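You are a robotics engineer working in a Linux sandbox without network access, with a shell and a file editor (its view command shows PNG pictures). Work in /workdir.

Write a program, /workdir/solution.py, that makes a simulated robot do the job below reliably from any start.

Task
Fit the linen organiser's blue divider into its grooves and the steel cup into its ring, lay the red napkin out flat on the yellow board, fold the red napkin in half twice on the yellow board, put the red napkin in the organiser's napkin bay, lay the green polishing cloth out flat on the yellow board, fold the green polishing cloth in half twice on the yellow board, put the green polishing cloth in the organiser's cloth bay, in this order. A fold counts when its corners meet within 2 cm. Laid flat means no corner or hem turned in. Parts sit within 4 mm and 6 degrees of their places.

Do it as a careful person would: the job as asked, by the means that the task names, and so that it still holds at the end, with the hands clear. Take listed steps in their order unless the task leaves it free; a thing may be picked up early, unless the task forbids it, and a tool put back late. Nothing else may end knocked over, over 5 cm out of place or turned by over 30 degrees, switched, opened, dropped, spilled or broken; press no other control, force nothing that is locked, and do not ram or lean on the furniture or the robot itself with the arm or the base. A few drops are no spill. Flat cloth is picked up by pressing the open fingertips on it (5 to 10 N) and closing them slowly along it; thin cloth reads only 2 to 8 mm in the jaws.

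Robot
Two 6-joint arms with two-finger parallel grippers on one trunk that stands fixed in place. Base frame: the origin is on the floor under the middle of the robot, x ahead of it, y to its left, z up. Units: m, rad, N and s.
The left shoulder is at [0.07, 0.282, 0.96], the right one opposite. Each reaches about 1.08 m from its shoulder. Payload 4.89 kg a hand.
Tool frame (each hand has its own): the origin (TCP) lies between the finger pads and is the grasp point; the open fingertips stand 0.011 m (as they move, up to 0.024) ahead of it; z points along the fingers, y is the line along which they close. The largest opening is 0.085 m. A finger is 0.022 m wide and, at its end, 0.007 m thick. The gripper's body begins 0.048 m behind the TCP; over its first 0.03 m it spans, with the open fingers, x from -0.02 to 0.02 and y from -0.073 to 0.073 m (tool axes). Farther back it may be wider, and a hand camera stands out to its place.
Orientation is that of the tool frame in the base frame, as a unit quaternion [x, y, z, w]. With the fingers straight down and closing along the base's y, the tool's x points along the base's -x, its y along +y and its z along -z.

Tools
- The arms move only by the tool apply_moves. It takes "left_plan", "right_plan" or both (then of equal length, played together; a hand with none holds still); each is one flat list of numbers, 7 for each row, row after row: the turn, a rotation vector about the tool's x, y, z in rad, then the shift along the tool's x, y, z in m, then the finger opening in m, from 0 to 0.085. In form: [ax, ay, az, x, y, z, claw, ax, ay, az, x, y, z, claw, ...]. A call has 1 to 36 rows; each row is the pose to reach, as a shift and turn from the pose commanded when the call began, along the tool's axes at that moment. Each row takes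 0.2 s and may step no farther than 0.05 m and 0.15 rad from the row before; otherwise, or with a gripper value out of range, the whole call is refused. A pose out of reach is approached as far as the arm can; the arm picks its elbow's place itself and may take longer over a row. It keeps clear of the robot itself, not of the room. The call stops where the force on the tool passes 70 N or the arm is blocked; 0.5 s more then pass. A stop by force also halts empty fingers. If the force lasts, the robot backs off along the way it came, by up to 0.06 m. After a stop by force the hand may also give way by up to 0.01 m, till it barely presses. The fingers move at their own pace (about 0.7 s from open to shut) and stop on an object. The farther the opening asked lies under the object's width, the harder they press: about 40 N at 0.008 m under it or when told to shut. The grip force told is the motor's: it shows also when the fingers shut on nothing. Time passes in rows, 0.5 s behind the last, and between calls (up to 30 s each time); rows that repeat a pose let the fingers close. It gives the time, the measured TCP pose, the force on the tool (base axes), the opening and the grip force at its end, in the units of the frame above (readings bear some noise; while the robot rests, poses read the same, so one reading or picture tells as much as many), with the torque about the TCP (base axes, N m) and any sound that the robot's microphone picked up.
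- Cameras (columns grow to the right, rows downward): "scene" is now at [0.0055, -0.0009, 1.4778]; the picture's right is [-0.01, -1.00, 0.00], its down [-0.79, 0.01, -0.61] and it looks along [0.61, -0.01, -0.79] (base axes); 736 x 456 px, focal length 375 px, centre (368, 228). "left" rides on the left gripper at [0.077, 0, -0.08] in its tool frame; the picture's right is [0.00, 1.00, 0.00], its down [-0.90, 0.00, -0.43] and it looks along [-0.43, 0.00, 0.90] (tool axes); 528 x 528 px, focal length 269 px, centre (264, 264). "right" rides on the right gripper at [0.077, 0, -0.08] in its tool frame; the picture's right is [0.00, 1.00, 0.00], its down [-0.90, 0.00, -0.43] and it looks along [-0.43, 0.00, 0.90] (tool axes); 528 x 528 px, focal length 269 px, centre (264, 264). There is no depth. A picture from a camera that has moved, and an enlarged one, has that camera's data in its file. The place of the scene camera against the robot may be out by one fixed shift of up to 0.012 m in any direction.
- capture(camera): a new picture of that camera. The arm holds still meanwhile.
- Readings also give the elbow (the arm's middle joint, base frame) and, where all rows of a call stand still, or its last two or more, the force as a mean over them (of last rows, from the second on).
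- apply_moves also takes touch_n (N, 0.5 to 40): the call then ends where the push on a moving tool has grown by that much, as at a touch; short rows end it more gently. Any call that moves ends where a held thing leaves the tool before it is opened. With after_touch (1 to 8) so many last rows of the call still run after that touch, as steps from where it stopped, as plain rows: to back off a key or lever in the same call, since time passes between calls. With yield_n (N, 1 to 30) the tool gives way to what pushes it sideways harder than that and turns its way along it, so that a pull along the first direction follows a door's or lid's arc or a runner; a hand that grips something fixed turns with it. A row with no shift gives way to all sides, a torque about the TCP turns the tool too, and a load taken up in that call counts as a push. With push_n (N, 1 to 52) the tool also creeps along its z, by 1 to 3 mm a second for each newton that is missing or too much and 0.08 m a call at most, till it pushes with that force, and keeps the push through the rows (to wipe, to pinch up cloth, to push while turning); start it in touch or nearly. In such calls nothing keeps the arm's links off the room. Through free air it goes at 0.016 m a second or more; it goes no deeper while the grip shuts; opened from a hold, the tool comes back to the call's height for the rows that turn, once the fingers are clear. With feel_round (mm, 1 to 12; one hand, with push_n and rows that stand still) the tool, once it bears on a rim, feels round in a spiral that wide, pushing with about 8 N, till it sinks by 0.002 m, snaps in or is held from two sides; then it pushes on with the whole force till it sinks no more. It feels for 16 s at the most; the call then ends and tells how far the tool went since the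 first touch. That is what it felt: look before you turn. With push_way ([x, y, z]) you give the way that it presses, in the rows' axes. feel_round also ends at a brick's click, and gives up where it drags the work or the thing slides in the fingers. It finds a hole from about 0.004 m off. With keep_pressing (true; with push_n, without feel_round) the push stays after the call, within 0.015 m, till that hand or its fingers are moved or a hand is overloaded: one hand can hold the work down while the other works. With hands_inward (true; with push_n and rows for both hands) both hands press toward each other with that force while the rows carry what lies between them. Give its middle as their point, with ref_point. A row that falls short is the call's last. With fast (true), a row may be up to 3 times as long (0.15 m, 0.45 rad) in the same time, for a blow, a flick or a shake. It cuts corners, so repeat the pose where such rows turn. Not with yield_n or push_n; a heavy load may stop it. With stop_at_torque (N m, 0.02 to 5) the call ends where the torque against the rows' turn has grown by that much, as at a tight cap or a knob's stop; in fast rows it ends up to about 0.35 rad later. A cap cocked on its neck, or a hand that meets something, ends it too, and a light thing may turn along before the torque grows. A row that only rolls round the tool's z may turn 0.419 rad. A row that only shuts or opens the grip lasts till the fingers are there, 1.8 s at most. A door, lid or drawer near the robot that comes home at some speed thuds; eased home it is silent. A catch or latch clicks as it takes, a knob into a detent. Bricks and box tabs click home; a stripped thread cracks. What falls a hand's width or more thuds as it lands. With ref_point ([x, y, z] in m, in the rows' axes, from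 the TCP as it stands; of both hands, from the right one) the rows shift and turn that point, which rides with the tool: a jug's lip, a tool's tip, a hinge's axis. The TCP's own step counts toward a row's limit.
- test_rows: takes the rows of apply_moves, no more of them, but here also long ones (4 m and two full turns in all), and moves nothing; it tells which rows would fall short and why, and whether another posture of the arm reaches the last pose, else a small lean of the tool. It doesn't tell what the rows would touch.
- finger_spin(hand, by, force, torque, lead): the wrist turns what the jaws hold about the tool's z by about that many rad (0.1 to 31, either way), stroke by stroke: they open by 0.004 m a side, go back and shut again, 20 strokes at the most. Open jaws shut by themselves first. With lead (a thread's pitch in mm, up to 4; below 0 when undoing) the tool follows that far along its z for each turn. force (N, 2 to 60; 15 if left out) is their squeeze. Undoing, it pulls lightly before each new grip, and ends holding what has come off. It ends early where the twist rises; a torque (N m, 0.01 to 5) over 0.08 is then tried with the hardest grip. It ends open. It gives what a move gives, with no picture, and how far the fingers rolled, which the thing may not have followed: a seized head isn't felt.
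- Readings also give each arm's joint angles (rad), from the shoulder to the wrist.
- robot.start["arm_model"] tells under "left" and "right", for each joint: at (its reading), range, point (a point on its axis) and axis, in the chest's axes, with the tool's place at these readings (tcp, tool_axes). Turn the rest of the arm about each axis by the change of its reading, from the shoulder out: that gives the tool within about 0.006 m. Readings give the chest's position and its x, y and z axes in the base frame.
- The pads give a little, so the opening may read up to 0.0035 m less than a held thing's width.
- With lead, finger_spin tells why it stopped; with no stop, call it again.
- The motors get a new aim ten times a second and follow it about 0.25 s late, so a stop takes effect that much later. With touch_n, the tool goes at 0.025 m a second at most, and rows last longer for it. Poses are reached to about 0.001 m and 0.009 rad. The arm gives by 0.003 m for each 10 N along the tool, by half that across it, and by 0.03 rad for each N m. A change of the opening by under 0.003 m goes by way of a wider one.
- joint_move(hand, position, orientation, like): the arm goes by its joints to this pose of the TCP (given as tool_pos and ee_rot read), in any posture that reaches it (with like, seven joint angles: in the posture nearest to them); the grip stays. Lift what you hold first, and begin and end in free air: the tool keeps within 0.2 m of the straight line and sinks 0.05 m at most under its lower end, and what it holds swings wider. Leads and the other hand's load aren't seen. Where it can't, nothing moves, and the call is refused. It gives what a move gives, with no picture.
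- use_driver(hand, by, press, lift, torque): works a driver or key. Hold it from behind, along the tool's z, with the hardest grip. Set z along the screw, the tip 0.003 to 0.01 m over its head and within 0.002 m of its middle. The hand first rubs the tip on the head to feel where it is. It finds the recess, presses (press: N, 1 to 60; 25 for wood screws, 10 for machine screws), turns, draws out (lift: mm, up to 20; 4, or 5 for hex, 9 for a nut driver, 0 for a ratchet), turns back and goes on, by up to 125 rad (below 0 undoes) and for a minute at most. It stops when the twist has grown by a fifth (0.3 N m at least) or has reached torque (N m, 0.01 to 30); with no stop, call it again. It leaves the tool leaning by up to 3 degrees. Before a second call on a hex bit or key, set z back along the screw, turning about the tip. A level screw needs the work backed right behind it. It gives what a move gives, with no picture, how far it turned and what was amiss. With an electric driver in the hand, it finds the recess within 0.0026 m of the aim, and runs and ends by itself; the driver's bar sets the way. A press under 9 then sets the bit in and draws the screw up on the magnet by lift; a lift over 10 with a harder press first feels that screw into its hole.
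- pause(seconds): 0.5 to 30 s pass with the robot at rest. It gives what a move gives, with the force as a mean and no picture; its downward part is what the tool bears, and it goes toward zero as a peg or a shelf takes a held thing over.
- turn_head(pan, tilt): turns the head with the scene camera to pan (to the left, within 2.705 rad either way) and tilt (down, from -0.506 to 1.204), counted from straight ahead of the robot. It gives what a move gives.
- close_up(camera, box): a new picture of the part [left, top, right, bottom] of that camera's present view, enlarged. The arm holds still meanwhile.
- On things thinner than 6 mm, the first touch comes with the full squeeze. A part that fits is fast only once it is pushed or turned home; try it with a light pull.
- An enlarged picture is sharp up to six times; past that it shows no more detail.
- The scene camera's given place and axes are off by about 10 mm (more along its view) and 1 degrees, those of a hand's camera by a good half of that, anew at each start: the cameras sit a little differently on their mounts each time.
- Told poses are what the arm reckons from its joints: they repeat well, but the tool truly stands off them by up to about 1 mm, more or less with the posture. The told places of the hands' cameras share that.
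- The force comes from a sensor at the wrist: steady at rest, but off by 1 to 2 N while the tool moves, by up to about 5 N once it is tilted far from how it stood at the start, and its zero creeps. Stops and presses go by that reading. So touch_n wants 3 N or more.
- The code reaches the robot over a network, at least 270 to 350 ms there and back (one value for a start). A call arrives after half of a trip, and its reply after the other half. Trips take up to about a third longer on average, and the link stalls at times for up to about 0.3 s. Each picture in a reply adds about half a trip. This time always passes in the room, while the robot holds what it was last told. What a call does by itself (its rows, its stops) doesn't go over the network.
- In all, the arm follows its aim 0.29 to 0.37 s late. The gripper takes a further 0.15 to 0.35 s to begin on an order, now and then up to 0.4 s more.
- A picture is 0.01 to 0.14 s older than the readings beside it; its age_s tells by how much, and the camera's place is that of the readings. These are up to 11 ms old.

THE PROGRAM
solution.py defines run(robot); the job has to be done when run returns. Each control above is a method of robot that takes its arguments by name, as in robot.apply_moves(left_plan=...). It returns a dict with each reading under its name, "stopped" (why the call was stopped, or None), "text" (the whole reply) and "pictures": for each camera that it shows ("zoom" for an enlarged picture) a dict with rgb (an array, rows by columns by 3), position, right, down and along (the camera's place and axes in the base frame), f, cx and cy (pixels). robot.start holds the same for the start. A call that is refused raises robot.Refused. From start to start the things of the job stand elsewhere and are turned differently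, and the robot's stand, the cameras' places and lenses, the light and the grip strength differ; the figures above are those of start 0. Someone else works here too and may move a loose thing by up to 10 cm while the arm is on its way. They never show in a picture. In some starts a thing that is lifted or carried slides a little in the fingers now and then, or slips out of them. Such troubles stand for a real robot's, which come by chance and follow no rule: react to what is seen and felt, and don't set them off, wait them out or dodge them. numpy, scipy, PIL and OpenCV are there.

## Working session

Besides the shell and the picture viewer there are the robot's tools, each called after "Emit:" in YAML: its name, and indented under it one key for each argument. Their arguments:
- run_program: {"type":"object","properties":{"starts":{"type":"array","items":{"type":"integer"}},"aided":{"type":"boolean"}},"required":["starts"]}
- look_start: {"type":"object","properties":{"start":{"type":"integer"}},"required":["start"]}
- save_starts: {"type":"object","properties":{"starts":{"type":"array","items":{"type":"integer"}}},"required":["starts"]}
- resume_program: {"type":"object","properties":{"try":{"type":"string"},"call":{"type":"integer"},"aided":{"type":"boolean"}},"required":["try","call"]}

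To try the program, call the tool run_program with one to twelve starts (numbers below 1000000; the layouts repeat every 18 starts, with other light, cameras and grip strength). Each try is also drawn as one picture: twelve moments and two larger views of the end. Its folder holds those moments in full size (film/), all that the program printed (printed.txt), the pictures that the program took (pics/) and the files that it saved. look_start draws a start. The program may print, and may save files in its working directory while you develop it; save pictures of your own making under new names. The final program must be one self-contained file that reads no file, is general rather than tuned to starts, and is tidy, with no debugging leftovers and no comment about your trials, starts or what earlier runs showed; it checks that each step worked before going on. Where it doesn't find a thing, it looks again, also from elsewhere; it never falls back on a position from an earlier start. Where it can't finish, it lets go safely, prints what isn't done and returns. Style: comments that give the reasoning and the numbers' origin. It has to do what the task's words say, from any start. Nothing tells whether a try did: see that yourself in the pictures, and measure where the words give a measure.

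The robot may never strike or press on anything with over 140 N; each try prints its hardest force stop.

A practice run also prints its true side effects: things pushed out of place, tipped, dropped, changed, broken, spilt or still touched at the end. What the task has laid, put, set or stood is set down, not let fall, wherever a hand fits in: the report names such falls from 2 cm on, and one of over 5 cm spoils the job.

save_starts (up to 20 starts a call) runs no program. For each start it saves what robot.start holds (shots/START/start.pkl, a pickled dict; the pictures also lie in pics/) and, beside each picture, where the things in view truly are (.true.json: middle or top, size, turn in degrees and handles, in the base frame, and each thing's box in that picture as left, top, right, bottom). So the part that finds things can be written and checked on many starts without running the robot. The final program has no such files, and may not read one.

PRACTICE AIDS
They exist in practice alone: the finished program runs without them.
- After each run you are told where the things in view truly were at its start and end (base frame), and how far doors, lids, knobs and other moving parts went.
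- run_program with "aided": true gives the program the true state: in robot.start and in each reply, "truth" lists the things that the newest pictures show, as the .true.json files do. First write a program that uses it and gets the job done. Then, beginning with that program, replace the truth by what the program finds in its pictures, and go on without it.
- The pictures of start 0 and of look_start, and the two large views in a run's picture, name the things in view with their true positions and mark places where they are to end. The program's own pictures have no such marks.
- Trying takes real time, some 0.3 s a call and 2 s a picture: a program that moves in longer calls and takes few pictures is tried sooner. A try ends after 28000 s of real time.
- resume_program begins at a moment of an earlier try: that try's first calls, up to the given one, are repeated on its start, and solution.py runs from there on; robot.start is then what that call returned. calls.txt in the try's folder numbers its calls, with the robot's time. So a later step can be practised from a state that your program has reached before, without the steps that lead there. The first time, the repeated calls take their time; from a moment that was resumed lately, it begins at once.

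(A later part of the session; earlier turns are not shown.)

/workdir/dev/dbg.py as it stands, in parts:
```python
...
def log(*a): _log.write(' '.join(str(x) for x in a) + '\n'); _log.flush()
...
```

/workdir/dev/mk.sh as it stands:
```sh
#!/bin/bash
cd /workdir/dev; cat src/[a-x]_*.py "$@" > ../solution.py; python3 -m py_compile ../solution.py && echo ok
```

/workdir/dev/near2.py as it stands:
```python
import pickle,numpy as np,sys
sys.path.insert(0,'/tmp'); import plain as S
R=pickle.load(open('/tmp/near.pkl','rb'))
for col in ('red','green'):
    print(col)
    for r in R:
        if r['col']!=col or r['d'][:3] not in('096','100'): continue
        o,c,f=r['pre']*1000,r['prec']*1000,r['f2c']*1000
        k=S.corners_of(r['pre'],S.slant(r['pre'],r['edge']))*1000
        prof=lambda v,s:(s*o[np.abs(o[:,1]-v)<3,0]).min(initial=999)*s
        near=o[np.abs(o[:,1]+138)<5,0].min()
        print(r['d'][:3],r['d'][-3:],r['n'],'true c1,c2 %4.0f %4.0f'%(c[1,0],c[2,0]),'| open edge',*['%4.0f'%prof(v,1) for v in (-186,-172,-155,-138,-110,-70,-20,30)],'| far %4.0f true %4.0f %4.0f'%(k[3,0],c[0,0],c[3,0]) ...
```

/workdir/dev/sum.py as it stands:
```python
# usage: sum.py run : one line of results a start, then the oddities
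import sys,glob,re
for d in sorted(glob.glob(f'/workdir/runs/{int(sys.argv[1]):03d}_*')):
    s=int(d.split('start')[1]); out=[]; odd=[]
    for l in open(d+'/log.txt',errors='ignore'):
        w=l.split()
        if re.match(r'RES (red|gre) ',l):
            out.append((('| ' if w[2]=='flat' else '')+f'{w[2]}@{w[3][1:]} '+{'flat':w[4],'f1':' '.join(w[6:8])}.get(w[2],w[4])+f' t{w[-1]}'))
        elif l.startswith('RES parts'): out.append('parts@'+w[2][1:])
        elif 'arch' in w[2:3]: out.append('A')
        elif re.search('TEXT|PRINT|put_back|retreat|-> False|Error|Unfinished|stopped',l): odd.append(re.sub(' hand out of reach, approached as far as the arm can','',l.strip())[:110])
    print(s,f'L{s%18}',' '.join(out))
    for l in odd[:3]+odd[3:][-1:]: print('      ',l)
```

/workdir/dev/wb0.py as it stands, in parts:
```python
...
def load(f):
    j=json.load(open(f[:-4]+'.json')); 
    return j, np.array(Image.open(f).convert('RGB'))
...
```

Emit:
run_program:
  starts: [294,295,290,301,302,303,304,305,306,308,310,314]
  aided: true

```text
start 294: the program ran to its end; ended at 874 s after 340 calls; force stops 0; side effects: none; picture: runs/101_start294/film.png
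truly, at the start (base frame, m): divider middle [0.799, 0.198, 0.773], turned -44.0 degrees; straw cup middle [0.707, 0.283, 0.775], turned 127.0 degrees; red napkin middle [0.408, 0.184, 0.739], its own corners [[0.239, 0.186, 0.706], [0.419, 0.014, 0.717], [0.58, 0.193, 0.748], [0.394, 0.358, 0.74]], 100% lying open; yellow board top [0.651, 0.061, 0.744], turned -45.0 degrees; organiser's napkin bay top [0.799, -0.158, 0.745], turned -45.0 degrees; green polishing cloth middle [0.553, 0.373, 0.739], its own corners [[0.373, 0.362, 0.711], [0.542, 0.189, 0.743], [0.733, 0.37, 0.741], [0.561, 0.546, 0.715]], 99% lying open; organiser's cloth bay top [0.922, -0.035, 0.745], turned -45.0 degrees; measure leaflet middle [0.885, 0.6, 0.873], turned 45.0 degrees; divider rest middle [0.799, 0.198, 0.75], turned -44.0 degrees; linen organiser middle [0.84, -0.076, 0.757], turned -45.0 degrees
truly, at the end (base frame, m): divider middle [0.862, -0.098, 0.772], turned -45.0 degrees; straw cup middle [0.882, 0.088, 0.78], turned 118.0 degrees; red napkin middle [0.788, -0.155, 0.748], its own corners [[0.877, -0.162, 0.746], [0.873, -0.164, 0.747], [0.865, -0.158, 0.752], [0.866, -0.153, 0.746]], 29% lying open; yellow board top [0.651, 0.061, 0.744], turned -45.0 degrees; organiser's napkin bay top [0.8, -0.159, 0.745], turned -45.0 degrees; green polishing cloth middle [0.926, -0.044, 0.749], its own corners [[0.917, 0.047, 0.748], [0.925, 0.04, 0.749], [0.918, 0.037, 0.75], [0.919, 0.041, 0.746]], 29% lying open; organiser's cloth bay top [0.923, -0.036, 0.745], turned -45.0 degrees; linen organiser middle [0.84, -0.076, 0.757], turned -45.0 degrees

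start 295: the program ran to its end; ended at 912 s after 352 calls; force stops 0; side effects: none; picture: runs/101_start295/film.png
truly, at the start (base frame, m): divider middle [0.829, -0.052, 0.773], turned -42.0 degrees; straw cup middle [0.739, 0.035, 0.775], turned 137.0 degrees; red napkin middle [0.437, -0.04, 0.739], its own corners [[0.266, -0.015, 0.711], [0.409, -0.199, 0.705], [0.606, -0.074, 0.749], [0.467, 0.133, 0.741]], 100% lying open; yellow board top [0.686, -0.187, 0.744], turned -45.0 degrees; organiser's napkin bay top [0.834, -0.406, 0.745], turned -45.0 degrees; green polishing cloth middle [0.591, 0.119, 0.74], its own corners [[0.413, 0.13, 0.707], [0.561, -0.063, 0.742], [0.771, 0.095, 0.741], [0.61, 0.292, 0.717]], 100% lying open; organiser's cloth bay top [0.957, -0.283, 0.745], turned -45.0 degrees
truly, at the end (base frame, m): divider middle [0.896, -0.344, 0.772], turned -45.0 degrees; straw cup middle [0.916, -0.16, 0.78], turned 127.0 degrees; red napkin middle [0.826, -0.401, 0.748], its own corners [[0.916, -0.404, 0.746], [0.912, -0.406, 0.747], [0.902, -0.4, 0.752], [0.906, -0.397, 0.746]], 28% lying open; yellow board top [0.686, -0.187, 0.744], turned -45.0 degrees; organiser's napkin bay top [0.834, -0.406, 0.745], turned -45.0 degrees; green polishing cloth middle [0.964, -0.287, 0.75], its own corners [[0.956, -0.196, 0.748], [0.96, -0.201, 0.749], [0.953, -0.204, 0.75], [0.958, -0.202, 0.746]], 27% lying open; organiser's cloth bay top [0.957, -0.283, 0.745], turned -45.0 degrees; linen organiser middle [0.875, -0.324, 0.757], turned -45.0 degrees

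start 290: the program ran to its end; ended at 936 s after 369 calls; force stops 0; side effects: none; picture: runs/101_start290/film.png
truly, at the start (base frame, m): divider middle [0.832, 0.082, 0.773], turned -40.0 degrees; straw cup middle [0.745, 0.177, 0.775], turned 142.0 degrees; red napkin middle [0.439, 0.084, 0.739], its own corners [[0.259, 0.099, 0.727], [0.435, -0.075, 0.702], [0.61, 0.069, 0.748], [0.449, 0.258, 0.741]], 100% lying open; yellow board top [0.686, -0.045, 0.744], turned -45.0 degrees; organiser's napkin bay top [0.834, -0.264, 0.745], turned -45.0 degrees; green polishing cloth middle [0.578, 0.249, 0.739], its own corners [[0.409, 0.26, 0.698], [0.542, 0.069, 0.741], [0.756, 0.22, 0.741], [0.603, 0.429, 0.732]], 100% lying open; organiser's cloth bay top [0.957, -0.141, 0.745], turned -45.0 degrees; linen organiser middle [0.875, -0.182, 0.757], turned -45.0 degrees; divider rest middle [0.832, 0.082, 0.75], turned -40.0 degrees; measure leaflet middle [0.92, 0.494, 0.873], turned 45.0 degrees
truly, at the end (base frame, m): divider middle [0.896, -0.203, 0.772], turned -45.0 degrees; straw cup middle [0.916, -0.017, 0.78], turned 135.0 degrees; red napkin middle [0.824, -0.257, 0.749], its own corners [[0.91, -0.258, 0.747], [0.907, -0.263, 0.748], [0.904, -0.258, 0.75], [0.902, -0.253, 0.746]], 29% lying open; yellow board top [0.686, -0.045, 0.744], turned -45.0 degrees; organiser's napkin bay top [0.834, -0.264, 0.745], turned -45.0 degrees; green polishing cloth middle [0.967, -0.147, 0.75], its own corners [[0.962, -0.056, 0.748], [0.965, -0.062, 0.749], [0.959, -0.064, 0.75], [0.963, -0.063, 0.746]], 28% lying open; organiser's cloth bay top [0.957, -0.141, 0.745], turned -45.0 degrees; linen organiser middle [0.875, -0.182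, 0.757], turned -45.0 degrees

start 301: the program ran to its end; ended at 924 s after 357 calls; force stops 0; side effects: none; picture: runs/101_start301/film.png
truly, at the start (base frame, m): divider middle [0.826, 0.169, 0.773], turned -39.0 degrees; straw cup middle [0.732, 0.253, 0.775], turned 137.0 degrees; red napkin middle [0.433, 0.167, 0.739], its own corners [[0.251, 0.179, 0.734], [0.425, 0.002, 0.71], [0.605, 0.154, 0.746], [0.443, 0.341, 0.738]], 100% lying open; yellow board top [0.686, 0.025, 0.744], turned -45.0 degrees; organiser's napkin bay top [0.834, -0.194, 0.745], turned -45.0 degrees; green polishing cloth middle [0.593, 0.34, 0.739], its own corners [[0.408, 0.34, 0.721], [0.581, 0.156, 0.742], [0.774, 0.335, 0.741], [0.595, 0.504, 0.705]], 100% lying open; organiser's cloth bay top [0.957, -0.071, 0.745], turned -45.0 degrees; linen organiser middle [0.875, -0.111, 0.757], turned -45.0 degrees
truly, at the end (base frame, m): divider middle [0.896, -0.132, 0.772], turned -45.0 degrees; straw cup middle [0.916, 0.053, 0.78], turned 143.0 degrees; red napkin middle [0.826, -0.19, 0.748], its own corners [[0.915, -0.194, 0.746], [0.911, -0.196, 0.747], [0.901, -0.191, 0.751], [0.904, -0.187, 0.746]], 28% lying open; yellow board top [0.686, 0.025, 0.744], turned -45.0 degrees; organiser's napkin bay top [0.834, -0.194, 0.745], turned -45.0 degrees; green polishing cloth middle [0.965, -0.078, 0.75], its own corners [[0.964, 0.012, 0.748], [0.967, 0.009, 0.749], [0.961, 0.007, 0.75], [0.962, 0.005, 0.746]], 27% lying open; organiser's cloth bay top [0.957, -0.071, 0.745], turned -45.0 degrees; linen organiser middle [0.875, -0.111, 0.757], turned -45.0 degrees

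start 302: the program ran to its end; ended at 921 s after 351 calls; force stops 0; side effects: none; picture: runs/101_start302/film.png
truly, at the start (base frame, m): divider middle [0.866, 0.052, 0.773], turned -47.0 degrees; straw cup middle [0.788, 0.214, 0.775], turned -17.0 degrees; red napkin middle [0.467, 0.05, 0.738], its own corners [[0.296, 0.069, 0.71], [0.47, -0.106, 0.698], [0.638, 0.038, 0.747], [0.473, 0.224, 0.74]], 98% lying open; yellow board top [0.721, -0.081, 0.744], turned -45.0 degrees; organiser's napkin bay top [0.87, -0.3, 0.745], turned -45.0 degrees; green polishing cloth middle [0.609, 0.184, 0.741], its own corners [[0.419, 0.199, 0.738], [0.585, 0.0, 0.746], [0.789, 0.166, 0.741], [0.623, 0.366, 0.741]], 100% lying open; organiser's cloth bay top [0.993, -0.177, 0.745], turned -45.0 degrees; linen organiser middle [0.91, -0.217, 0.757], turned -45.0 degrees
truly, at the end (base frame, m): divider middle [0.931, -0.238, 0.772], turned -45.0 degrees; straw cup middle [0.952, -0.053, 0.78], turned -27.0 degrees; red napkin middle [0.864, -0.296, 0.748], its own corners [[0.954, -0.298, 0.747], [0.948, -0.3, 0.748], [0.942, -0.293, 0.749], [0.945, -0.292, 0.746]], 27% lying open; yellow board top [0.721, -0.081, 0.744], turned -45.0 degrees; organiser's napkin bay top [0.87, -0.3, 0.745], turned -45.0 degrees; green polishing cloth middle [0.993, -0.178, 0.749], its own corners [[0.985, -0.086, 0.747], [0.99, -0.092, 0.749], [0.983, -0.097, 0.75], [0.989, -0.093, 0.746]], 29% lying open; organiser's cloth bay top [0.993, -0.177, 0.745], turned -45.0 degrees; linen organiser middle [0.91, -0.217, 0.757], turned -45.0 degrees

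start 303: the program ran to its end; ended at 910 s after 356 calls; force stops 0; side effects: none; picture: runs/101_start303/film.png
truly, at the start (base frame, m): divider middle [0.795, 0.131, 0.773], turned -45.0 degrees; straw cup middle [0.694, 0.227, 0.775], turned 135.0 degrees; red napkin middle [0.384, 0.131, 0.737], its own corners [[0.214, 0.138, 0.705], [0.395, -0.032, 0.708], [0.556, 0.133, 0.741], [0.382, 0.298, 0.719]], 96% lying open; yellow board top [0.651, -0.01, 0.744], turned -45.0 degrees; organiser's napkin bay top [0.799, -0.229, 0.745], turned -45.0 degrees; green polishing cloth middle [0.533, 0.282, 0.739], its own corners [[0.35, 0.28, 0.715], [0.519, 0.098, 0.742], [0.713, 0.275, 0.741], [0.541, 0.46, 0.722]], 100% lying open; organiser's cloth bay top [0.922, -0.106, 0.745], turned -45.0 degrees; linen organiser middle [0.84, -0.147, 0.757], turned -45.0 degrees; divider rest middle [0.795, 0.131, 0.75], turned -45.0 degrees
truly, at the end (base frame, m): divider middle [0.862, -0.168, 0.772], turned -45.0 degrees; straw cup middle [0.881, 0.017, 0.78], turned 142.0 degrees; red napkin middle [0.791, -0.223, 0.748], its own corners [[0.88, -0.225, 0.747], [0.875, -0.226, 0.748], [0.868, -0.22, 0.75], [0.871, -0.22, 0.746]], 28% lying open; yellow board top [0.651, -0.01, 0.744], turned -45.0 degrees; organiser's napkin bay top [0.799, -0.229, 0.745], turned -45.0 degrees; green polishing cloth middle [0.933, -0.108, 0.75], its own corners [[0.926, -0.018, 0.748], [0.931, -0.023, 0.749], [0.923, -0.026, 0.75], [0.927, -0.023, 0.746]], 27% lying open; organiser's cloth bay top [0.922, -0.106, 0.745], turned -45.0 degrees; linen organiser middle [0.84, -0.147, 0.757], turned -45.0 degrees

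start 304: the program ran to its end; ended at 909 s after 360 calls; force stops 0; side effects: none; picture: runs/101_start304/film.png
truly, at the start (base frame, m): divider middle [0.761, 0.025, 0.773], turned -43.0 degrees; straw cup middle [0.657, 0.113, 0.775], turned 131.0 degrees; red napkin middle [0.361, 0.035, 0.739], its own corners [[0.179, 0.032, 0.733], [0.358, -0.141, 0.731], [0.534, 0.035, 0.741], [0.358, 0.208, 0.73]], 100% lying open; yellow board top [0.615, -0.116, 0.744], turned -45.0 degrees; organiser's napkin bay top [0.764, -0.335, 0.745], turned -45.0 degrees; green polishing cloth middle [0.511, 0.171, 0.741], its own corners [[0.32, 0.162, 0.739], [0.511, -0.013, 0.747], [0.692, 0.177, 0.741], [0.503, 0.351, 0.73]], 100% lying open; organiser's cloth bay top [0.887, -0.212, 0.745], turned -45.0 degrees; linen organiser middle [0.804, -0.253, 0.757], turned -45.0 degrees
truly, at the end (base frame, m): divider middle [0.826, -0.274, 0.772], turned -45.0 degrees; straw cup middle [0.845, -0.09, 0.78], turned 118.0 degrees; red napkin middle [0.754, -0.328, 0.748], its own corners [[0.844, -0.333, 0.746], [0.839, -0.334, 0.747], [0.83, -0.327, 0.752], [0.832, -0.325, 0.746]], 28% lying open; yellow board top [0.615, -0.116, 0.744], turned -45.0 degrees; organiser's napkin bay top [0.764, -0.335, 0.745], turned -45.0 degrees; green polishing cloth middle [0.895, -0.222, 0.753], its own corners [[0.901, -0.132, 0.747], [0.908, -0.139, 0.747], [0.898, -0.136, 0.75], [0.901, -0.15, 0.746]], 26% lying open; organiser's cloth bay top [0.887, -0.212, 0.745], turned -45.0 degrees; linen organiser middle [0.804, -0.253, 0.757], turned -45.0 degrees

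start 305: the program ran to its end; ended at 918 s after 356 calls; force stops 0; side effects: none; picture: runs/101_start305/film.png
truly, at the start (base frame, m): divider middle [0.798, 0.194, 0.773], turned -47.0 degrees; straw cup middle [0.711, 0.286, 0.775], turned 142.0 degrees; red napkin middle [0.392, 0.211, 0.739], its own corners [[0.22, 0.205, 0.712], [0.387, 0.042, 0.718], [0.565, 0.206, 0.741], [0.395, 0.385, 0.732]], 100% lying open; yellow board top [0.651, 0.061, 0.744], turned -45.0 degrees; organiser's napkin bay top [0.799, -0.158, 0.745], turned -45.0 degrees; green polishing cloth middle [0.551, 0.351, 0.741], its own corners [[0.361, 0.326, 0.742], [0.567, 0.167, 0.747], [0.73, 0.373, 0.741], [0.532, 0.524, 0.717]], 100% lying open; organiser's cloth bay top [0.922, -0.035, 0.745], turned -45.0 degrees; divider rest middle [0.798, 0.194, 0.75], turned -47.0 degrees; linen organiser middle [0.84, -0.076, 0.757], turned -45.0 degrees
truly, at the end (base frame, m): divider middle [0.862, -0.096, 0.772], turned -45.0 degrees; straw cup middle [0.881, 0.09, 0.78], turned 151.0 degrees; red napkin middle [0.791, -0.155, 0.748], its own corners [[0.88, -0.16, 0.747], [0.876, -0.162, 0.748], [0.87, -0.156, 0.751], [0.87, -0.157, 0.746]], 28% lying open; yellow board top [0.651, 0.061, 0.744], turned -45.0 degrees; organiser's napkin bay top [0.8, -0.158, 0.745], turned -45.0 degrees; green polishing cloth middle [0.929, -0.045, 0.749], its own corners [[0.927, 0.048, 0.748], [0.933, 0.041, 0.749], [0.925, 0.037, 0.75], [0.931, 0.041, 0.746]], 28% lying open; organiser's cloth bay top [0.923, -0.035, 0.745], turned -45.0 degrees; linen organiser middle [0.84, -0.075, 0.757], turned -45.0 degrees

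start 306: the program ran to its end; ended at 951 s after 358 calls; force stops 0; side effects: none; picture: runs/101_start306/film.png
truly, at the start (base frame, m): divider middle [0.856, 0.049, 0.773], turned -47.0 degrees; straw cup middle [0.77, 0.16, 0.775], turned 129.0 degrees; red napkin middle [0.476, 0.061, 0.739], its own corners [[0.304, 0.094, 0.717], [0.448, -0.091, 0.698], [0.644, 0.02, 0.747], [0.512, 0.231, 0.741]], 100% lying open; yellow board top [0.721, -0.081, 0.744], turned -45.0 degrees; organiser's napkin bay top [0.87, -0.3, 0.745], turned -45.0 degrees; green polishing cloth middle [0.612, 0.219, 0.739], its own corners [[0.43, 0.203, 0.715], [0.611, 0.035, 0.745], [0.792, 0.225, 0.741], [0.616, 0.388, 0.709]], 100% lying open; organiser's cloth bay top [0.993, -0.177, 0.745], turned -45.0 degrees; linen organiser middle [0.91, -0.217, 0.757], turned -45.0 degrees; measure leaflet middle [0.956, 0.459, 0.873], turned 45.0 degrees; divider rest middle [0.856, 0.049, 0.75], turned -47.0 degrees
truly, at the end (base frame, m): divider middle [0.932, -0.239, 0.772], turned -45.0 degrees; straw cup middle [0.952, -0.053, 0.78], turned 116.0 degrees; red napkin middle [0.861, -0.294, 0.748], its own corners [[0.951, -0.291, 0.747], [0.944, -0.297, 0.747], [0.935, -0.294, 0.752], [0.941, -0.287, 0.746]], 28% lying open; yellow board top [0.721, -0.081, 0.744], turned -45.0 degrees; organiser's napkin bay top [0.87, -0.3, 0.745], turned -45.0 degrees; green polishing cloth middle [1.0, -0.185, 0.753], its own corners [[0.999, -0.095, 0.748], [1.011, -0.104, 0.749], [1.002, -0.1, 0.75], [1.003, -0.103, 0.746]], 27% lying open; organiser's cloth bay top [0.993, -0.177, 0.745], turned -45.0 degrees; linen organiser middle [0.91, -0.217, 0.757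], turned -45.0 degrees

start 308: the program ran to its end; ended at 922 s after 351 calls; force stops 0; side effects: none; picture: runs/101_start308/film.png
truly, at the start (base frame, m): divider middle [0.832, 0.082, 0.773], turned -40.0 degrees; straw cup middle [0.745, 0.177, 0.775], turned 142.0 degrees; red napkin middle [0.439, 0.084, 0.739], its own corners [[0.259, 0.099, 0.727], [0.435, -0.075, 0.702], [0.61, 0.069, 0.748], [0.449, 0.258, 0.741]], 100% lying open; yellow board top [0.686, -0.045, 0.744], turned -45.0 degrees; organiser's napkin bay top [0.834, -0.264, 0.745], turned -45.0 degrees; green polishing cloth middle [0.578, 0.249, 0.739], its own corners [[0.409, 0.26, 0.698], [0.542, 0.069, 0.741], [0.756, 0.22, 0.741], [0.603, 0.429, 0.732]], 100% lying open; organiser's cloth bay top [0.957, -0.141, 0.745], turned -45.0 degrees; linen organiser middle [0.875, -0.182, 0.757], turned -45.0 degrees; divider rest middle [0.832, 0.082, 0.75], turned -40.0 degrees
truly, at the end (base frame, m): divider middle [0.897, -0.203, 0.772], turned -45.0 degrees; straw cup middle [0.917, -0.018, 0.78], turned 132.0 degrees; red napkin middle [0.827, -0.261, 0.749], its own corners [[0.917, -0.263, 0.747], [0.911, -0.265, 0.748], [0.905, -0.261, 0.75], [0.907, -0.258, 0.746]], 27% lying open; yellow board top [0.686, -0.045, 0.744], turned -45.0 degrees; organiser's napkin bay top [0.835, -0.264, 0.745], turned -45.0 degrees; green polishing cloth middle [0.958, -0.144, 0.749], its own corners [[0.948, -0.052, 0.748], [0.954, -0.06, 0.749], [0.947, -0.062, 0.75], [0.952, -0.059, 0.746]], 28% lying open; organiser's cloth bay top [0.958, -0.141, 0.745], turned -45.0 degrees; linen organiser middle [0.875, -0.182, 0.757], turned -45.0 degrees

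start 310: the program ran to its end; ended at 959 s after 382 calls; force stops 0; side effects: none; picture: runs/101_start310/film.png
truly, at the start (base frame, m): divider middle [0.794, 0.06, 0.773], turned -46.0 degrees; straw cup middle [0.697, 0.147, 0.775], turned 146.0 degrees; red napkin middle [0.44, 0.053, 0.741], its own corners [[0.257, 0.052, 0.741], [0.434, -0.124, 0.74], [0.614, 0.053, 0.745], [0.437, 0.228, 0.741]], 100% lying open; yellow board top [0.651, -0.081, 0.744], turned -45.0 degrees; organiser's napkin bay top [0.799, -0.3, 0.745], turned -45.0 degrees; green polishing cloth middle [0.549, 0.229, 0.739], its own corners [[0.387, 0.23, 0.69], [0.514, 0.048, 0.741], [0.727, 0.202, 0.741], [0.571, 0.402, 0.718]], 99% lying open; organiser's cloth bay top [0.922, -0.177, 0.745], turned -45.0 degrees; measure leaflet middle [0.885, 0.459, 0.873], turned 45.0 degrees; divider rest middle [0.794, 0.06, 0.75], turned -46.0 degrees; valve spring middle [0.933, 0.099, 0.763], turned 135.0 degrees; plunger middle [0.99, 0.156, 0.777], turned 135.0 degrees
truly, at the end (base frame, m): divider middle [0.862, -0.239, 0.772], turned -45.0 degrees; straw cup middle [0.881, -0.052, 0.78], turned 135.0 degrees; red napkin middle [0.793, -0.294, 0.748], its own corners [[0.883, -0.292, 0.747], [0.877, -0.294, 0.748], [0.871, -0.287, 0.749], [0.874, -0.288, 0.746]], 28% lying open; yellow board top [0.651, -0.081, 0.744], turned -45.0 degrees; organiser's napkin bay top [0.799, -0.3, 0.745], turned -45.0 degrees; green polishing cloth middle [0.929, -0.181, 0.749], its own corners [[0.926, -0.088, 0.748], [0.932, -0.096, 0.749], [0.924, -0.098, 0.75], [0.929, -0.096, 0.746]], 27% lying open; organiser's cloth bay top [0.922, -0.177, 0.745], turned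 -45.0 degrees; linen organiser middle [0.84, -0.217, 0.757], turned -45.0 degrees

start 314: the program ran to its end; ended at 895 s after 364 calls; force stops 0; side effects: none; picture: runs/101_start314/film.png
truly, at the start (base frame, m): divider middle [0.911, 0.092, 0.773], turned -51.0 degrees; straw cup middle [0.788, 0.189, 0.775], turned 136.0 degrees; red napkin middle [0.517, 0.116, 0.74], its own corners [[0.341, 0.119, 0.717], [0.5, -0.06, 0.739], [0.69, 0.106, 0.741], [0.527, 0.288, 0.729]], 100% lying open; yellow board top [0.757, -0.045, 0.744], turned -45.0 degrees; organiser's napkin bay top [0.905, -0.264, 0.745], turned -45.0 degrees; green polishing cloth middle [0.656, 0.266, 0.739], its own corners [[0.473, 0.259, 0.716], [0.647, 0.082, 0.742], [0.837, 0.263, 0.741], [0.666, 0.436, 0.71]], 100% lying open; organiser's cloth bay top [1.028, -0.141, 0.745], turned -45.0 degrees; linen organiser middle [0.946, -0.182, 0.757], turned -45.0 degrees
truly, at the end (base frame, m): divider middle [0.966, -0.204, 0.772], turned -45.0 degrees; straw cup middle [0.987, -0.018, 0.78], turned 125.0 degrees; red napkin middle [0.894, -0.26, 0.75], its own corners [[0.981, -0.26, 0.746], [0.974, -0.263, 0.748], [0.972, -0.256, 0.753], [0.975, -0.255, 0.746]], 27% lying open; yellow board top [0.757, -0.045, 0.744], turned -45.0 degrees; organiser's napkin bay top [0.905, -0.265, 0.745], turned -45.0 degrees; green polishing cloth middle [1.038, -0.142, 0.753], its own corners [[1.031, -0.053, 0.748], [1.041, -0.056, 0.748], [1.034, -0.062, 0.751], [1.033, -0.065, 0.746]], 26% lying open; organiser's cloth bay top [1.028, -0.142, 0.745], turned -45.0 degrees; linen organiser middle [0.945, -0.182, 0.757], turned -45.0 degrees
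```

```bash
cd /workdir; (cd dev; ./mk.sh); python3 dev/sum.py 101 | cut -c1-170; python3 dev/aim2.py 101; grep -h -A1 prepat runs/101_*/log.txt | grep pat | cut -c1-100; awk '/RES gre f2/,/RES gre bay/' runs/101_start304/log.txt | cut -c1-170;  awk '/RES gre f2/,/RES gre bay/' runs/101_start306/log.txt | cut -c1-170
```

```text
ok
290 L2 parts@143 | flat@176 248 t8 f1@203 -1,-1 -2,4 t17 f2@230 9 t25 bay@254 11 t23 | flat@285 255 t8 f1@312 0,-3 -5,4 t17 f2@339 7 t27 bay@368 9 t27
294 L6 parts@108 | flat@141 244 t9 f1@168 -1,0 -2,1 t16 f2@195 9 t24 bay@219 14 t20 | flat@256 257 t6 f1@283 1,-4 -3,4 t16 f2@310 9 t25 bay@339 11 t24
295 L7 parts@126 | flat@159 248 t5 f1@186 0,-3 -1,-1 t15 f2@213 10 t24 bay@237 16 t22 | flat@268 255 t7 f1@295 -2,-1 -6,2 t16 f2@322 8 t29 bay@351 9 t26
       c38 TEXT left: row 12 (row 12: joint 3 at its end (1 is at the shoulder); short by 0.01 m and 0.0 rad)
       c86 TEXT left: row 3 (row 3: joint 3 at its end (1 is at the shoulder); short by 0.01 m and 0.0 rad)
       c190 TEXT stopped in row 2 (right hand): the held thing left the tool; the commanded pose is now the measured 
       c303 TEXT stopped in row 2 (right hand): the held thing left the tool; the commanded pose is now the measured 
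301 L13 parts@125 | flat@158 246 t6 f1@185 -1,0 0,0 t16 f2@212 9 t25 bay@236 15 t20 | flat@273 254 t6 f1@300 -4,1 -8,-1 t16 f2@327 9 t27 bay@356 8 t26
302 L14 parts@125 | flat@158 246 t5 f1@185 -1,1 -3,4 t16 f2@212 10 t22 bay@236 13 t21 | flat@267 253 t6 f1@294 1,-7 -4,1 t17 f2@321 10 t25 bay@350 12 t23
303 L15 parts@130 | flat@163 249 t5 f1@190 0,-3 -1,0 t15 f2@217 10 t22 bay@241 13 t22 | flat@272 255 t6 f1@299 -1,1 -4,4 t16 f2@326 7 t26 bay@355 9 t26
304 L16 parts@125 | flat@162 247 t6 f1@189 -1,-4 -1,0 t15 f2@216 10 t23 bay@240 16 t19 | flat@276 257 t5 f1@303 -6,6 -8,-3 t17 f2@330 17 t33 bay@359 18 t31
       c193 TEXT stopped in row 2 (right hand): the held thing left the tool; the commanded pose is now the measured 
       c197 TEXT stopped in row 2 (right hand): the held thing left the tool; the commanded pose is now the measured 
       c229 TEXT right: row 19 (row 19: the arm would meet the robot's body; short by 0.017 m and 0.0 rad)
       c351 TEXT right: row 8 (row 8: the arm would meet the robot's body; short by 0.005 m and 0.0 rad)
305 L17 parts@125 | flat@158 249 t4 f1@185 -1,-2 -2,1 t15 f2@212 8 t24 bay@236 11 t21 | flat@272 260 t5 f1@299 1,-5 -1,3 t16 f2@326 7 t37 bay@355 11 t26
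306 L0 parts@126 | flat@159 247 t6 f1@186 -3,0 -1,1 t16 f2@213 11 t24 bay@237 17 t23 | flat@274 253 t6 f1@301 -5,5 -8,5 t17 f2@328 19 t35 bay@357 15 t29
308 L2 parts@125 | flat@158 248 t4 f1@185 -1,-1 -1,3 t15 f2@212 10 t23 bay@236 13 t21 | flat@267 255 t5 f1@294 1,-3 -4,5 t15 f2@321 8 t24 bay@350 10 t26
310 L4 parts@163 | flat@189 248 t4 f1@216 0,-1 -1,1 t16 f2@243 9 t23 bay@267 13 t23 | flat@298 255 t8 f1@325 -1,-4 -6,6 t17 f2@352 9 t27 bay@381 10 t25
       c48 TEXT stopped in row 1 (right hand): the held thing left the tool; the commanded pose is now the measured o
314 L8 parts@123 | flat@160 242 t9 f1@187 -1,1 -2,1 t17 f2@220 9 t32 bay@244 12 t28 | flat@280 255 t9 f1@307 -5,2 -8,-2 t18 f2@334 14 t29 bay@363 12 t38
       c191 TEXT stopped in row 2 (right hand): the held thing left the tool; the commanded pose is now the measured 
red 101 302 d10  -4 d23  -3 f2 10 -3,6 1,2 -1,-3 t 22 gaps [3.6] lay -3,11 3,8 2,2 bay 13 21
red 101 314 d10  -4 d23  -2 f2 9 -1,3 4,-1 5,-2 t 32 gaps [3.5] lay -1,8 6,5 4,-1 bay 12 28
red 101 295 d10  -3 d23  -3 f2 10 -4,5 -2,2 -1,-3 t 24 gaps [4.0] lay -3,13 3,11 4,3 bay 16 22
red 101 304 d10  -3 d23  -2 f2 10 -5,6 -3,3 0,-2 t 23 gaps [2.3] lay -3,14 1,11 2,5 bay 16 19
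red 101 308 d10  -3 d23  -3 f2 10 -5,5 0,2 0,-3 t 23 gaps [3.6] lay -4,12 2,9 4,4 bay 13 21
red 101 306 d10  -2 d23  -3 f2 11 -4,5 1,3 3,-3 t 24 gaps [3.2] lay -4,9 6,11 10,4 bay 17 23
red 101 310 d10  -2 d23  -5 f2 9 -4,2 0,0 0,-5 t 23 gaps [3.3] lay -3,9 3,7 3,0 bay 13 23
red 101 303 d10  -1 d23  -5 f2 10 -5,3 0,2 0,-5 t 22 gaps [3.0] lay -3,10 1,7 1,0 bay 13 22
red 101 305 d10  -1 d23  -2 f2 8 -5,5 -4,4 -2,-2 t 24 gaps [3.1] lay -4,8 0,8 1,2 bay 11 21
red 101 294 d10   0 d23   0 f2 9 -4,6 -2,6 1,0 t 24 gaps [2.7] lay -3,14 3,13 4,6 bay 14 20
red 101 301 d10   0 d23  -2 f2 9 -3,5 0,5 3,-2 t 25 gaps [3.2] lay -2,12 2,11 6,3 bay 15 20
red 101 290 d10   6 d23   6 f2 9 -5,2 2,8 2,6 t 25 gaps [4.2] lay -2,9 3,11 2,6 bay 11 23
gre 101 290 d10  -4 d23  -1 f2 7 -3,4 3,0 0,-1 t 27 gaps [4.6] lay -5,4 1,3 -1,-2 bay 9 27
gre 101 302 d10  -4 d23  -7 f2 10 -9,0 -5,-4 -6,-7 t 25 gaps [4.0] lay -8,2 -1,1 -2,-5 bay 12 23
gre 101 295 d10  -3 d23  -1 f2 8 -2,4 3,1 3,-1 t 29 gaps [3.6] lay -5,3 1,3 -1,-2 bay 9 26
gre 101 308 d10  -3 d23  -5 f2 8 -6,2 1,-1 -3,-5 t 24 gaps [4.0] lay -7,1 4,1 -1,-4 bay 10 26
gre 101 310 d10  -3 d23  -2 f2 9 -5,3 3,0 -1,-2 t 27 gaps [3.9] lay -7,3 4,2 -2,-2 bay 10 25
gre 101 303 d10  -2 d23  -2 f2 7 -2,4 4,2 2,-2 t 26 gaps [4.2] lay -4,3 4,4 -1,-4 bay 9 26
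gre 101 301 d10   0 d23   6 f2 9 0,7 4,7 4,6 t 27 gaps [4.1] lay -4,6 1,7 -3,1 bay 8 26
gre 101 305 d10   0 d23  -2 f2 7 -5,1 -2,1 -5,-2 t 37 gaps [4.0] lay -8,2 1,4 -2,-1 bay 11 26
gre 101 304 d10   1 d23  12 f2 17 6,8 13,9 12,12 t 33 gaps [3.2] lay -13,12 -3,13 -13,9 bay 18 31
gre 101 294 d10   2 d23  -2 f2 9 -6,0 2,2 0,-2 t 25 gaps [3.9] lay -6,3 6,4 3,0 bay 11 24
gre 101 306 d10   2 d23   7 f2 19 4,5 17,7 11,7 t 35 gaps [4.1] lay -8,3 6,5 -1,3 bay 15 29
gre 101 314 d10   3 d23   8 f2 14 0,7 7,10 10,8 t 29 gaps [4.3] lay -10,7 -1,12 -2,4 bay 12 38
  c279 prepat -116,-129,2 139,-120,2 142,138,2 -117,133,2 top 8
  c283 postpat -115,-130,2 139,-120,2 142,138,2 -117,133,2 top 8
  c250 prepat -115,-136,1 142,-130,1 147,126,1 -113,126,1 top 7
  c254 postpat -115,-136,1 142,-131,1 147,126,1 -113,126,1 top 6
  c262 prepat -116,-133,1 138,-121,1 140,135,1 -119,130,1 top 7
  c266 postpat -116,-133,1 138,-123,1 140,135,1 -119,130,1 top 7
  c267 prepat -114,-136,1 141,-129,1 147,126,1 -112,127,1 top 8
  c271 postpat -114,-136,1 140,-131,1 147,126,1 -112,127,1 top 6
  c261 prepat -115,-133,1 138,-123,1 143,134,1 -118,129,1 top 7
  c265 postpat -115,-133,1 138,-123,1 143,134,1 -118,129,1 top 6
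  c266 prepat -124,-134,1 132,-136,1 145,119,1 -114,127,1 top 7
  c270 postpat -124,-134,1 132,-136,1 145,119,1 -114,127,1 top 6
  c270 prepat -118,-134,1 140,-130,5 143,127,1 -117,128,1 top 5
  c274 postpat -118,-134,1 140,-130,5 143,127,1 -117,128,1 top 5
  c266 prepat -117,-137,1 142,-121,1 132,139,1 -128,126,1 top 5
  c270 postpat -117,-137,1 142,-121,1 132,139,1 -128,126,1 top 5
  c268 prepat -114,-137,1 140,-130,1 146,126,1 -113,125,1 top 8
  c272 postpat -113,-137,1 140,-132,1 146,126,1 -113,125,1 top 6
  c261 prepat -115,-137,0 140,-122,0 139,136,0 -122,127,0 top 6
  c265 postpat -115,-137,0 139,-122,0 139,136,0 -122,127,0 top 5
  c292 prepat -115,-132,2 141,-119,2 139,137,2 -121,130,2 top 8
  c296 postpat -114,-133,2 141,-119,2 139,137,2 -121,130,2 top 8
  c274 prepat -120,-134,2 134,-133,9 143,123,2 -116,128,2 top 9
  c278 postpat -120,-134,2 135,-132,9 143,123,2 -116,128,2 top 9
RES gre f2 c330 17 -2,1 5,2 4,5 -8,-7 top 33
  c340 slide 23,-76,3 30,-75,3 28,-73,5 17,-85,1 top 35
     seen 2,-208 162,-206 163,-74 29,-72
  c346 slide 18,-67,3 25,-65,3 22,-64,5 13,-75,1 top 32
     seen -6,-200 155,-199 159,-66 24,-63
     c349 TEXT right hand out of reach, approached as far as the arm can: row 19 (row 19: the arm would meet the robot's body; short by 0.013 m and 0.0 rad)
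     c351 TEXT right hand out of reach, approached as far as the arm can: row 8 (row 8: the arm would meet the robot's body; short by 0.005 m and 0.0 rad)
  c352 scoop 17,-66,3 25,-65,3 18,-68,5 12,-75,1 top 32 r 3.2
LAY gre - scoop c352 16 6,8 13,10 6,6 end 103
  c353 carry 22,-138,68 32,-128,72 22,-126,80 38,-140,68 top 198 r 3.2
LAY gre 0 wall c355 18 -13,12 -3,13 -13,9 end 95
RES gre bay c359 18 -6,4 4,4 -5,-1 7,-8 top 31
RES gre f2 c328 19 -4,0 9,2 3,2 -8,-5 top 35
  c338 slide 22,-74,2 35,-72,4 29,-72,5 18,-79,1 top 37
     seen 0,-210 160,-207 165,-65 22,-74
  c344 slide 19,-65,3 32,-62,4 27,-62,5 15,-69,1 top 36
     seen -5,-201 156,-200 166,-68 20,-64
  c350 scoop 19,-69,2 32,-67,4 24,-72,5 15,-74,1 top 38 r 4.1
LAY gre - scoop c350 18 4,5 16,6 8,1 end 108
  c351 carry 36,-147,63 39,-123,68 31,-125,74 40,-151,61 top 197 r 3.5
LAY gre 0 wall c353 14 -8,3 6,5 -1,3 end 93
RES gre bay c357 15 -7,1 8,3 -2,-1 1,-2 top 29
```

```bash
cd /workdir; for s in 304 306 314 301 308; do echo == $s; awk '/RES gre flat/,/RES gre f2/' runs/101_start$s/log.txt | cut -c1-150; done; python3 dev/near.py 101; sed -i "s/not in('096','100')/not in('101',)/" dev/near2.py; python3 dev/near2.py | tail -13
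```

```text
== 304
RES gre flat c276 257 364 top 5
  c280 slide -119,-198,-10 140,-194,-5 141,63,1 -118,63,1 top 4
     seen -128,-206 151,-203 143,61 -113,63
  c287 scoop -117,-199,12 141,-194,-7 138,63,1 -121,58,1 top 12 l 2.3
  c292 scoop -118,-187,23 137,-197,10 140,59,1 -120,58,1 top 23 l 2.1 r 2.3
     seen -125,-68 17,-81 12,17 -120,30
     seen -1,-82 135,-69 139,31 -16,27
  c298 placed -133,-60,33 121,-61,32 132,-68,1 -128,-71,1 top 33 l 2.1 r 2.1
  c300 draw_out -134,-65,3 124,-70,5 132,-68,1 -128,-71,1 top 17
     seen -134,-64 131,-68 138,64 -131,61
RES gre f1 c303 9 10 -6,6 -8,-3 top 17
  c316 slide -123,68,3 -129,-191,0 -130,-198,-10 -130,60,1 top 16
     seen -141,-203 11,-195 -2,60 -122,68
  c323 scoop -124,67,3 -129,-193,4 -129,-200,2 -130,59,1 top 16 l 2.7
  c325 placed -123,68,3 -113,70,7 -116,69,27 -130,60,1 top 35 l 2.3
  c327 draw_out -123,68,3 -116,69,3 -118,72,5 -130,60,1 top 33
     seen -147,-54 -9,-60 -1,80 -117,74
RES gre f2 c330 17 -2,1 5,2 4,5 -8,-7 top 33
== 306
RES gre flat c274 253 360 top 6
  c278 slide -117,-197,-12 138,-192,-10 145,62,1 -113,64,1 top 6
     seen -125,-205 144,-201 146,60 -112,62
  c285 scoop -114,-199,12 138,-193,-11 144,63,1 -116,61,1 top 12 l 2.3
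  c290 scoop -116,-188,23 138,-193,6 141,62,1 -119,56,1 top 23 l 2.0 r 1.7
     seen -130,-71 10,-84 -8,24 -123,30
     seen -4,-82 131,-80 139,31 -22,27
  c296 placed -133,-61,32 119,-67,28 130,-79,1 -131,-72,1 top 32 l 2.0 r 1.7
  c298 draw_out -135,-66,2 122,-74,3 130,-79,1 -130,-71,1 top 17
     seen -136,-66 129,-80 141,53 -130,61
RES gre f1 c301 7 9 -5,5 -8,5 top 17
  c314 slide -124,70,3 -124,-189,-3 -128,-195,-8 -129,64,1 top 17
     seen -138,-194 13,-203 0,62 -123,71
  c321 scoop -126,66,2 -123,-192,2 -126,-198,1 -130,61,1 top 17 l 3.2
  c323 placed -126,66,2 -111,70,6 -118,71,16 -130,61,1 top 38 l 2.3
  c325 draw_out -126,66,2 -113,68,4 -118,68,6 -130,61,1 top 35
     seen -145,-57 -8,-60 1,79 -125,67
RES gre f2 c328 19 -4,0 9,2 3,2 -8,-5 top 35
== 314
RES gre flat c280 255 361 top 9
  c284 slide -118,-200,-11 139,-195,0 140,62,2 -119,61,2 top 4
     seen -127,-206 149,-203 140,61 -116,62
  c291 scoop -116,-200,13 139,-196,-1 139,62,2 -122,58,2 top 13 l 2.0
  c296 scoop -117,-188,24 139,-196,10 137,60,2 -123,56,2 top 24 l 2.0 r 2.9
     seen -124,-70 8,-79 -6,23 -120,30
     seen -13,-83 136,-70 138,31 -18,27
  c302 placed -131,-62,33 126,-63,32 134,-70,2 -126,-72,2 top 33 l 1.7 r 2.0
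  c304 draw_out -131,-70,3 126,-72,8 134,-70,2 -126,-72,2 top 18
     seen -132,-69 133,-70 142,58 -128,60
RES gre f1 c307 5 10 -5,2 -8,-2 top 18
  c320 slide -129,69,3 -129,-190,3 -127,-194,-6 -130,61,2 top 15
     seen -140,-200 9,-197 -1,68 -127,71
  c327 scoop -130,66,3 -129,-192,5 -126,-197,1 -131,59,2 top 16 l 2.9
  c329 placed -130,66,2 -119,68,3 -119,66,22 -130,59,2 top 30 l 2.3
  c331 draw_out -130,66,3 -123,68,4 -119,66,7 -130,59,2 top 29
     seen -140,-60 -4,-59 5,74 -128,67
RES gre f2 c334 14 -4,1 3,4 6,2 -4,-6 top 29
== 301
RES gre flat c273 254 361 top 6
  c277 slide -117,-198,-13 139,-193,-12 146,61,1 -112,62,1 top 5
     seen -124,-204 145,-200 147,60 -111,64
  c284 scoop -114,-200,12 139,-193,-14 145,61,1 -116,58,1 top 12 l 2.7
  c289 scoop -115,-188,24 139,-194,7 142,59,1 -118,55,1 top 24 l 1.9 r 1.9
     seen -129,-69 11,-82 -6,19 -122,30
     seen -17,-79 132,-79 139,31 -19,25
  c295 placed -133,-60,32 122,-68,29 130,-78,1 -130,-69,1 top 32 l 1.9 r 1.6
  c297 draw_out -134,-67,2 122,-79,3 130,-78,1 -130,-69,1 top 16
     seen -134,-67 129,-79 145,51 -127,63
RES gre f1 c300 5 8 -4,1 -8,-1 top 16
  c313 slide -130,70,2 -127,-188,-3 -127,-194,-8 -131,63,1 top 13
     seen -136,-199 10,-206 -4,72 -130,70
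  c320 scoop -131,66,1 -126,-192,-1 -124,-197,-1 -131,61,1 top 14 l 3.5
  c322 placed -131,67,2 -126,68,8 -127,66,25 -131,60,1 top 30 l 2.7
  c324 draw_out -131,67,2 -128,68,3 -128,66,5 -131,60,1 top 27
     seen -140,-62 -2,-54 -3,83 -131,67
RES gre f2 c327 9 -2,2 2,2 2,1 -2,-5 top 27
== 308
RES gre flat c267 255 361 top 5
  c271 slide -118,-199,-13 136,-193,-16 146,59,0 -113,62,0 top 4
     seen -126,-204 130,-199 147,58 -112,62
  c278 scoop -115,-202,12 137,-194,-17 143,59,0 -117,57,0 top 12 l 1.9
  c283 scoop -116,-190,23 135,-197,8 142,57,0 -118,54,0 top 23 l 1.9 r 1.9
     seen -126,-72 -9,-79 -16,15 -121,30
     seen -32,-83 134,-75 139,31 -29,27
  c289 placed -122,-66,32 129,-64,28 134,-76,0 -127,-71,0 top 32 l 1.9 r 1.9
  c291 draw_out -125,-74,1 130,-71,2 134,-76,0 -127,-71,0 top 15
     seen -126,-73 132,-75 141,57 -125,62
RES gre f1 c294 3 6 1,-3 -4,5 top 15
  c307 slide -131,61,1 -121,-195,-4 -125,-196,-10 -127,61,0 top 12
     seen -132,-194 15,-195 -2,67 -132,62
  c314 scoop -132,60,1 -120,-196,1 -125,-198,-1 -127,60,0 top 12 l 2.9
  c316 placed -132,60,2 -122,57,8 -127,54,18 -127,59,0 top 30 l 2.4
  c318 draw_out -132,60,2 -125,57,3 -129,54,4 -127,59,0 top 24
     seen -135,-68 -2,-62 -3,72 -132,60
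RES gre f2 c321 8 -4,3 3,0 -1,-4 2,1 top 24
24
green
101 290 1 true c1,c2 -123 -126 | open edge -134 -134 -133 -125 -128 -132 -129 -125 | far -129 true -128 -125 | fold edge  13  13  -1  -5  -2 | shift  -4 moved   0 result   3
101 294 1 true c1,c2 -124 -128 | open edge -136 -136 -135 -127 -132 -135 -131 -128 | far -132 true -132 -128 | fold edge  11  11  -3  -6  -5 | shift  -5 moved  -1 result   5
101 295 1 true c1,c2 -126 -127 | open edge -136 -136 -136 -127 -130 -134 -132 -128 | far -130 true -129 -128 | fold edge   9   9  -2  -5  -3 | shift  -3 moved   1 result   4
101 301 1 true c1,c2 -127 -127 | open edge -135 -135 -135 -127 -130 -135 -133 -130 | far -130 true -130 -131 | fold edge  10  10  -2  -5  -4 | shift  -3 moved  -1 result   4
101 302 1 true c1,c2 -130 -131 | open edge -139 -139 -139 -130 -133 -137 -133 -129 | far -137 true -136 -129 | fold edge   7   7  -6  -9  -6 | shift  -7 moved  -3 result  -1
101 303 1 true c1,c2 -121 -124 | open edge -133 -133 -131 -123 -128 -131 -128 -126 | far -129 true -128 -127 | fold edge  14  14   1  -2  -1 | shift  -5 moved  -1 result   4
101 304 1 true c1,c2 -129 -130 | open edge -140 -140 -137 -131 -135 -139 -134 -129 | far -122 true -123 -130 | fold edge  10  10  -6 -10  -3 | shift   9 moved  13 result  10
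101 305 1 true c1,c2 -122 -123 | open edge -132 -132 -130 -124 -127 -132 -129 -128 | far -134 true -133 -128 | fold edge  18  18   2  -3  -2 | shift -10 moved  -8 result  -1
101 306 1 true c1,c2 -124 -128 | open edge -137 -137 -136 -130 -134 -139 -135 -130 | far -123 true -124 -129 | fold edge  13  13  -3  -9  -4 | shift   7 moved  10 result  12
101 308 1 true c1,c2 -121 -125 | open edge -133 -133 -131 -124 -128 -132 -129 -126 | far -132 true -131 -127 | fold edge  14  14   0  -3  -2 | shift  -8 moved  -4 result   2
101 310 1 true c1,c2 -120 -124 | open edge -134 -134 -132 -124 -129 -133 -130 -127 | far -133 true -131 -127 | fold edge  13  13  -2  -5  -4 | shift  -8 moved  -5 result   4
101 314 1 true c1,c2 -129 -127 | open edge -139 -139 -136 -127 -130 -134 -131 -129 | far -127 true -129 -130 | fold edge   8   8  -2  -6  -4 | shift   0 moved   7 result   9
```

```bash
cd /workdir; python3 - <<'E'
from PIL import Image, ImageDraw
import glob,os,pickle,re
W=300
s=Image.new('RGB',(W*5,W*4))
for r,st in enumerate((304,306,314,308)):
    d=f'runs/101_start{st}'; L=open(d+'/log.txt').read()
    n=[int(re.search(r'RES gre %s c(\d+)'%t,L).group(1)) for t in ('flat','f1','f2','bay')]
    vs=sorted(int(f[-7:-4]) for f in glob.glob(d+'/v???.pkl'))
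    ks=[n[0],n[1],[k for k in vs if k<n[2]][-1],n[2],n[3]]
    for c,k in enumerate(ks):
        im=Image.fromarray(pickle.load(open(d+'/v%03d.pkl'%k,'rb'))[0]['rgb'])
        im=im.crop([(114,60,414,360),(114,100,414,400),(200,30,480,310),(250,150,420,320),(30,40,290,300)][c]).resize((W,W),Image.LANCZOS)
        ImageDraw.Draw(im).text((3,3),f'{st} c{k}',fill=(255,0,0)); s.paste(im,(c*W,r*W))
s.save('sheets/b.png')
E
```

```text
(no output)
```

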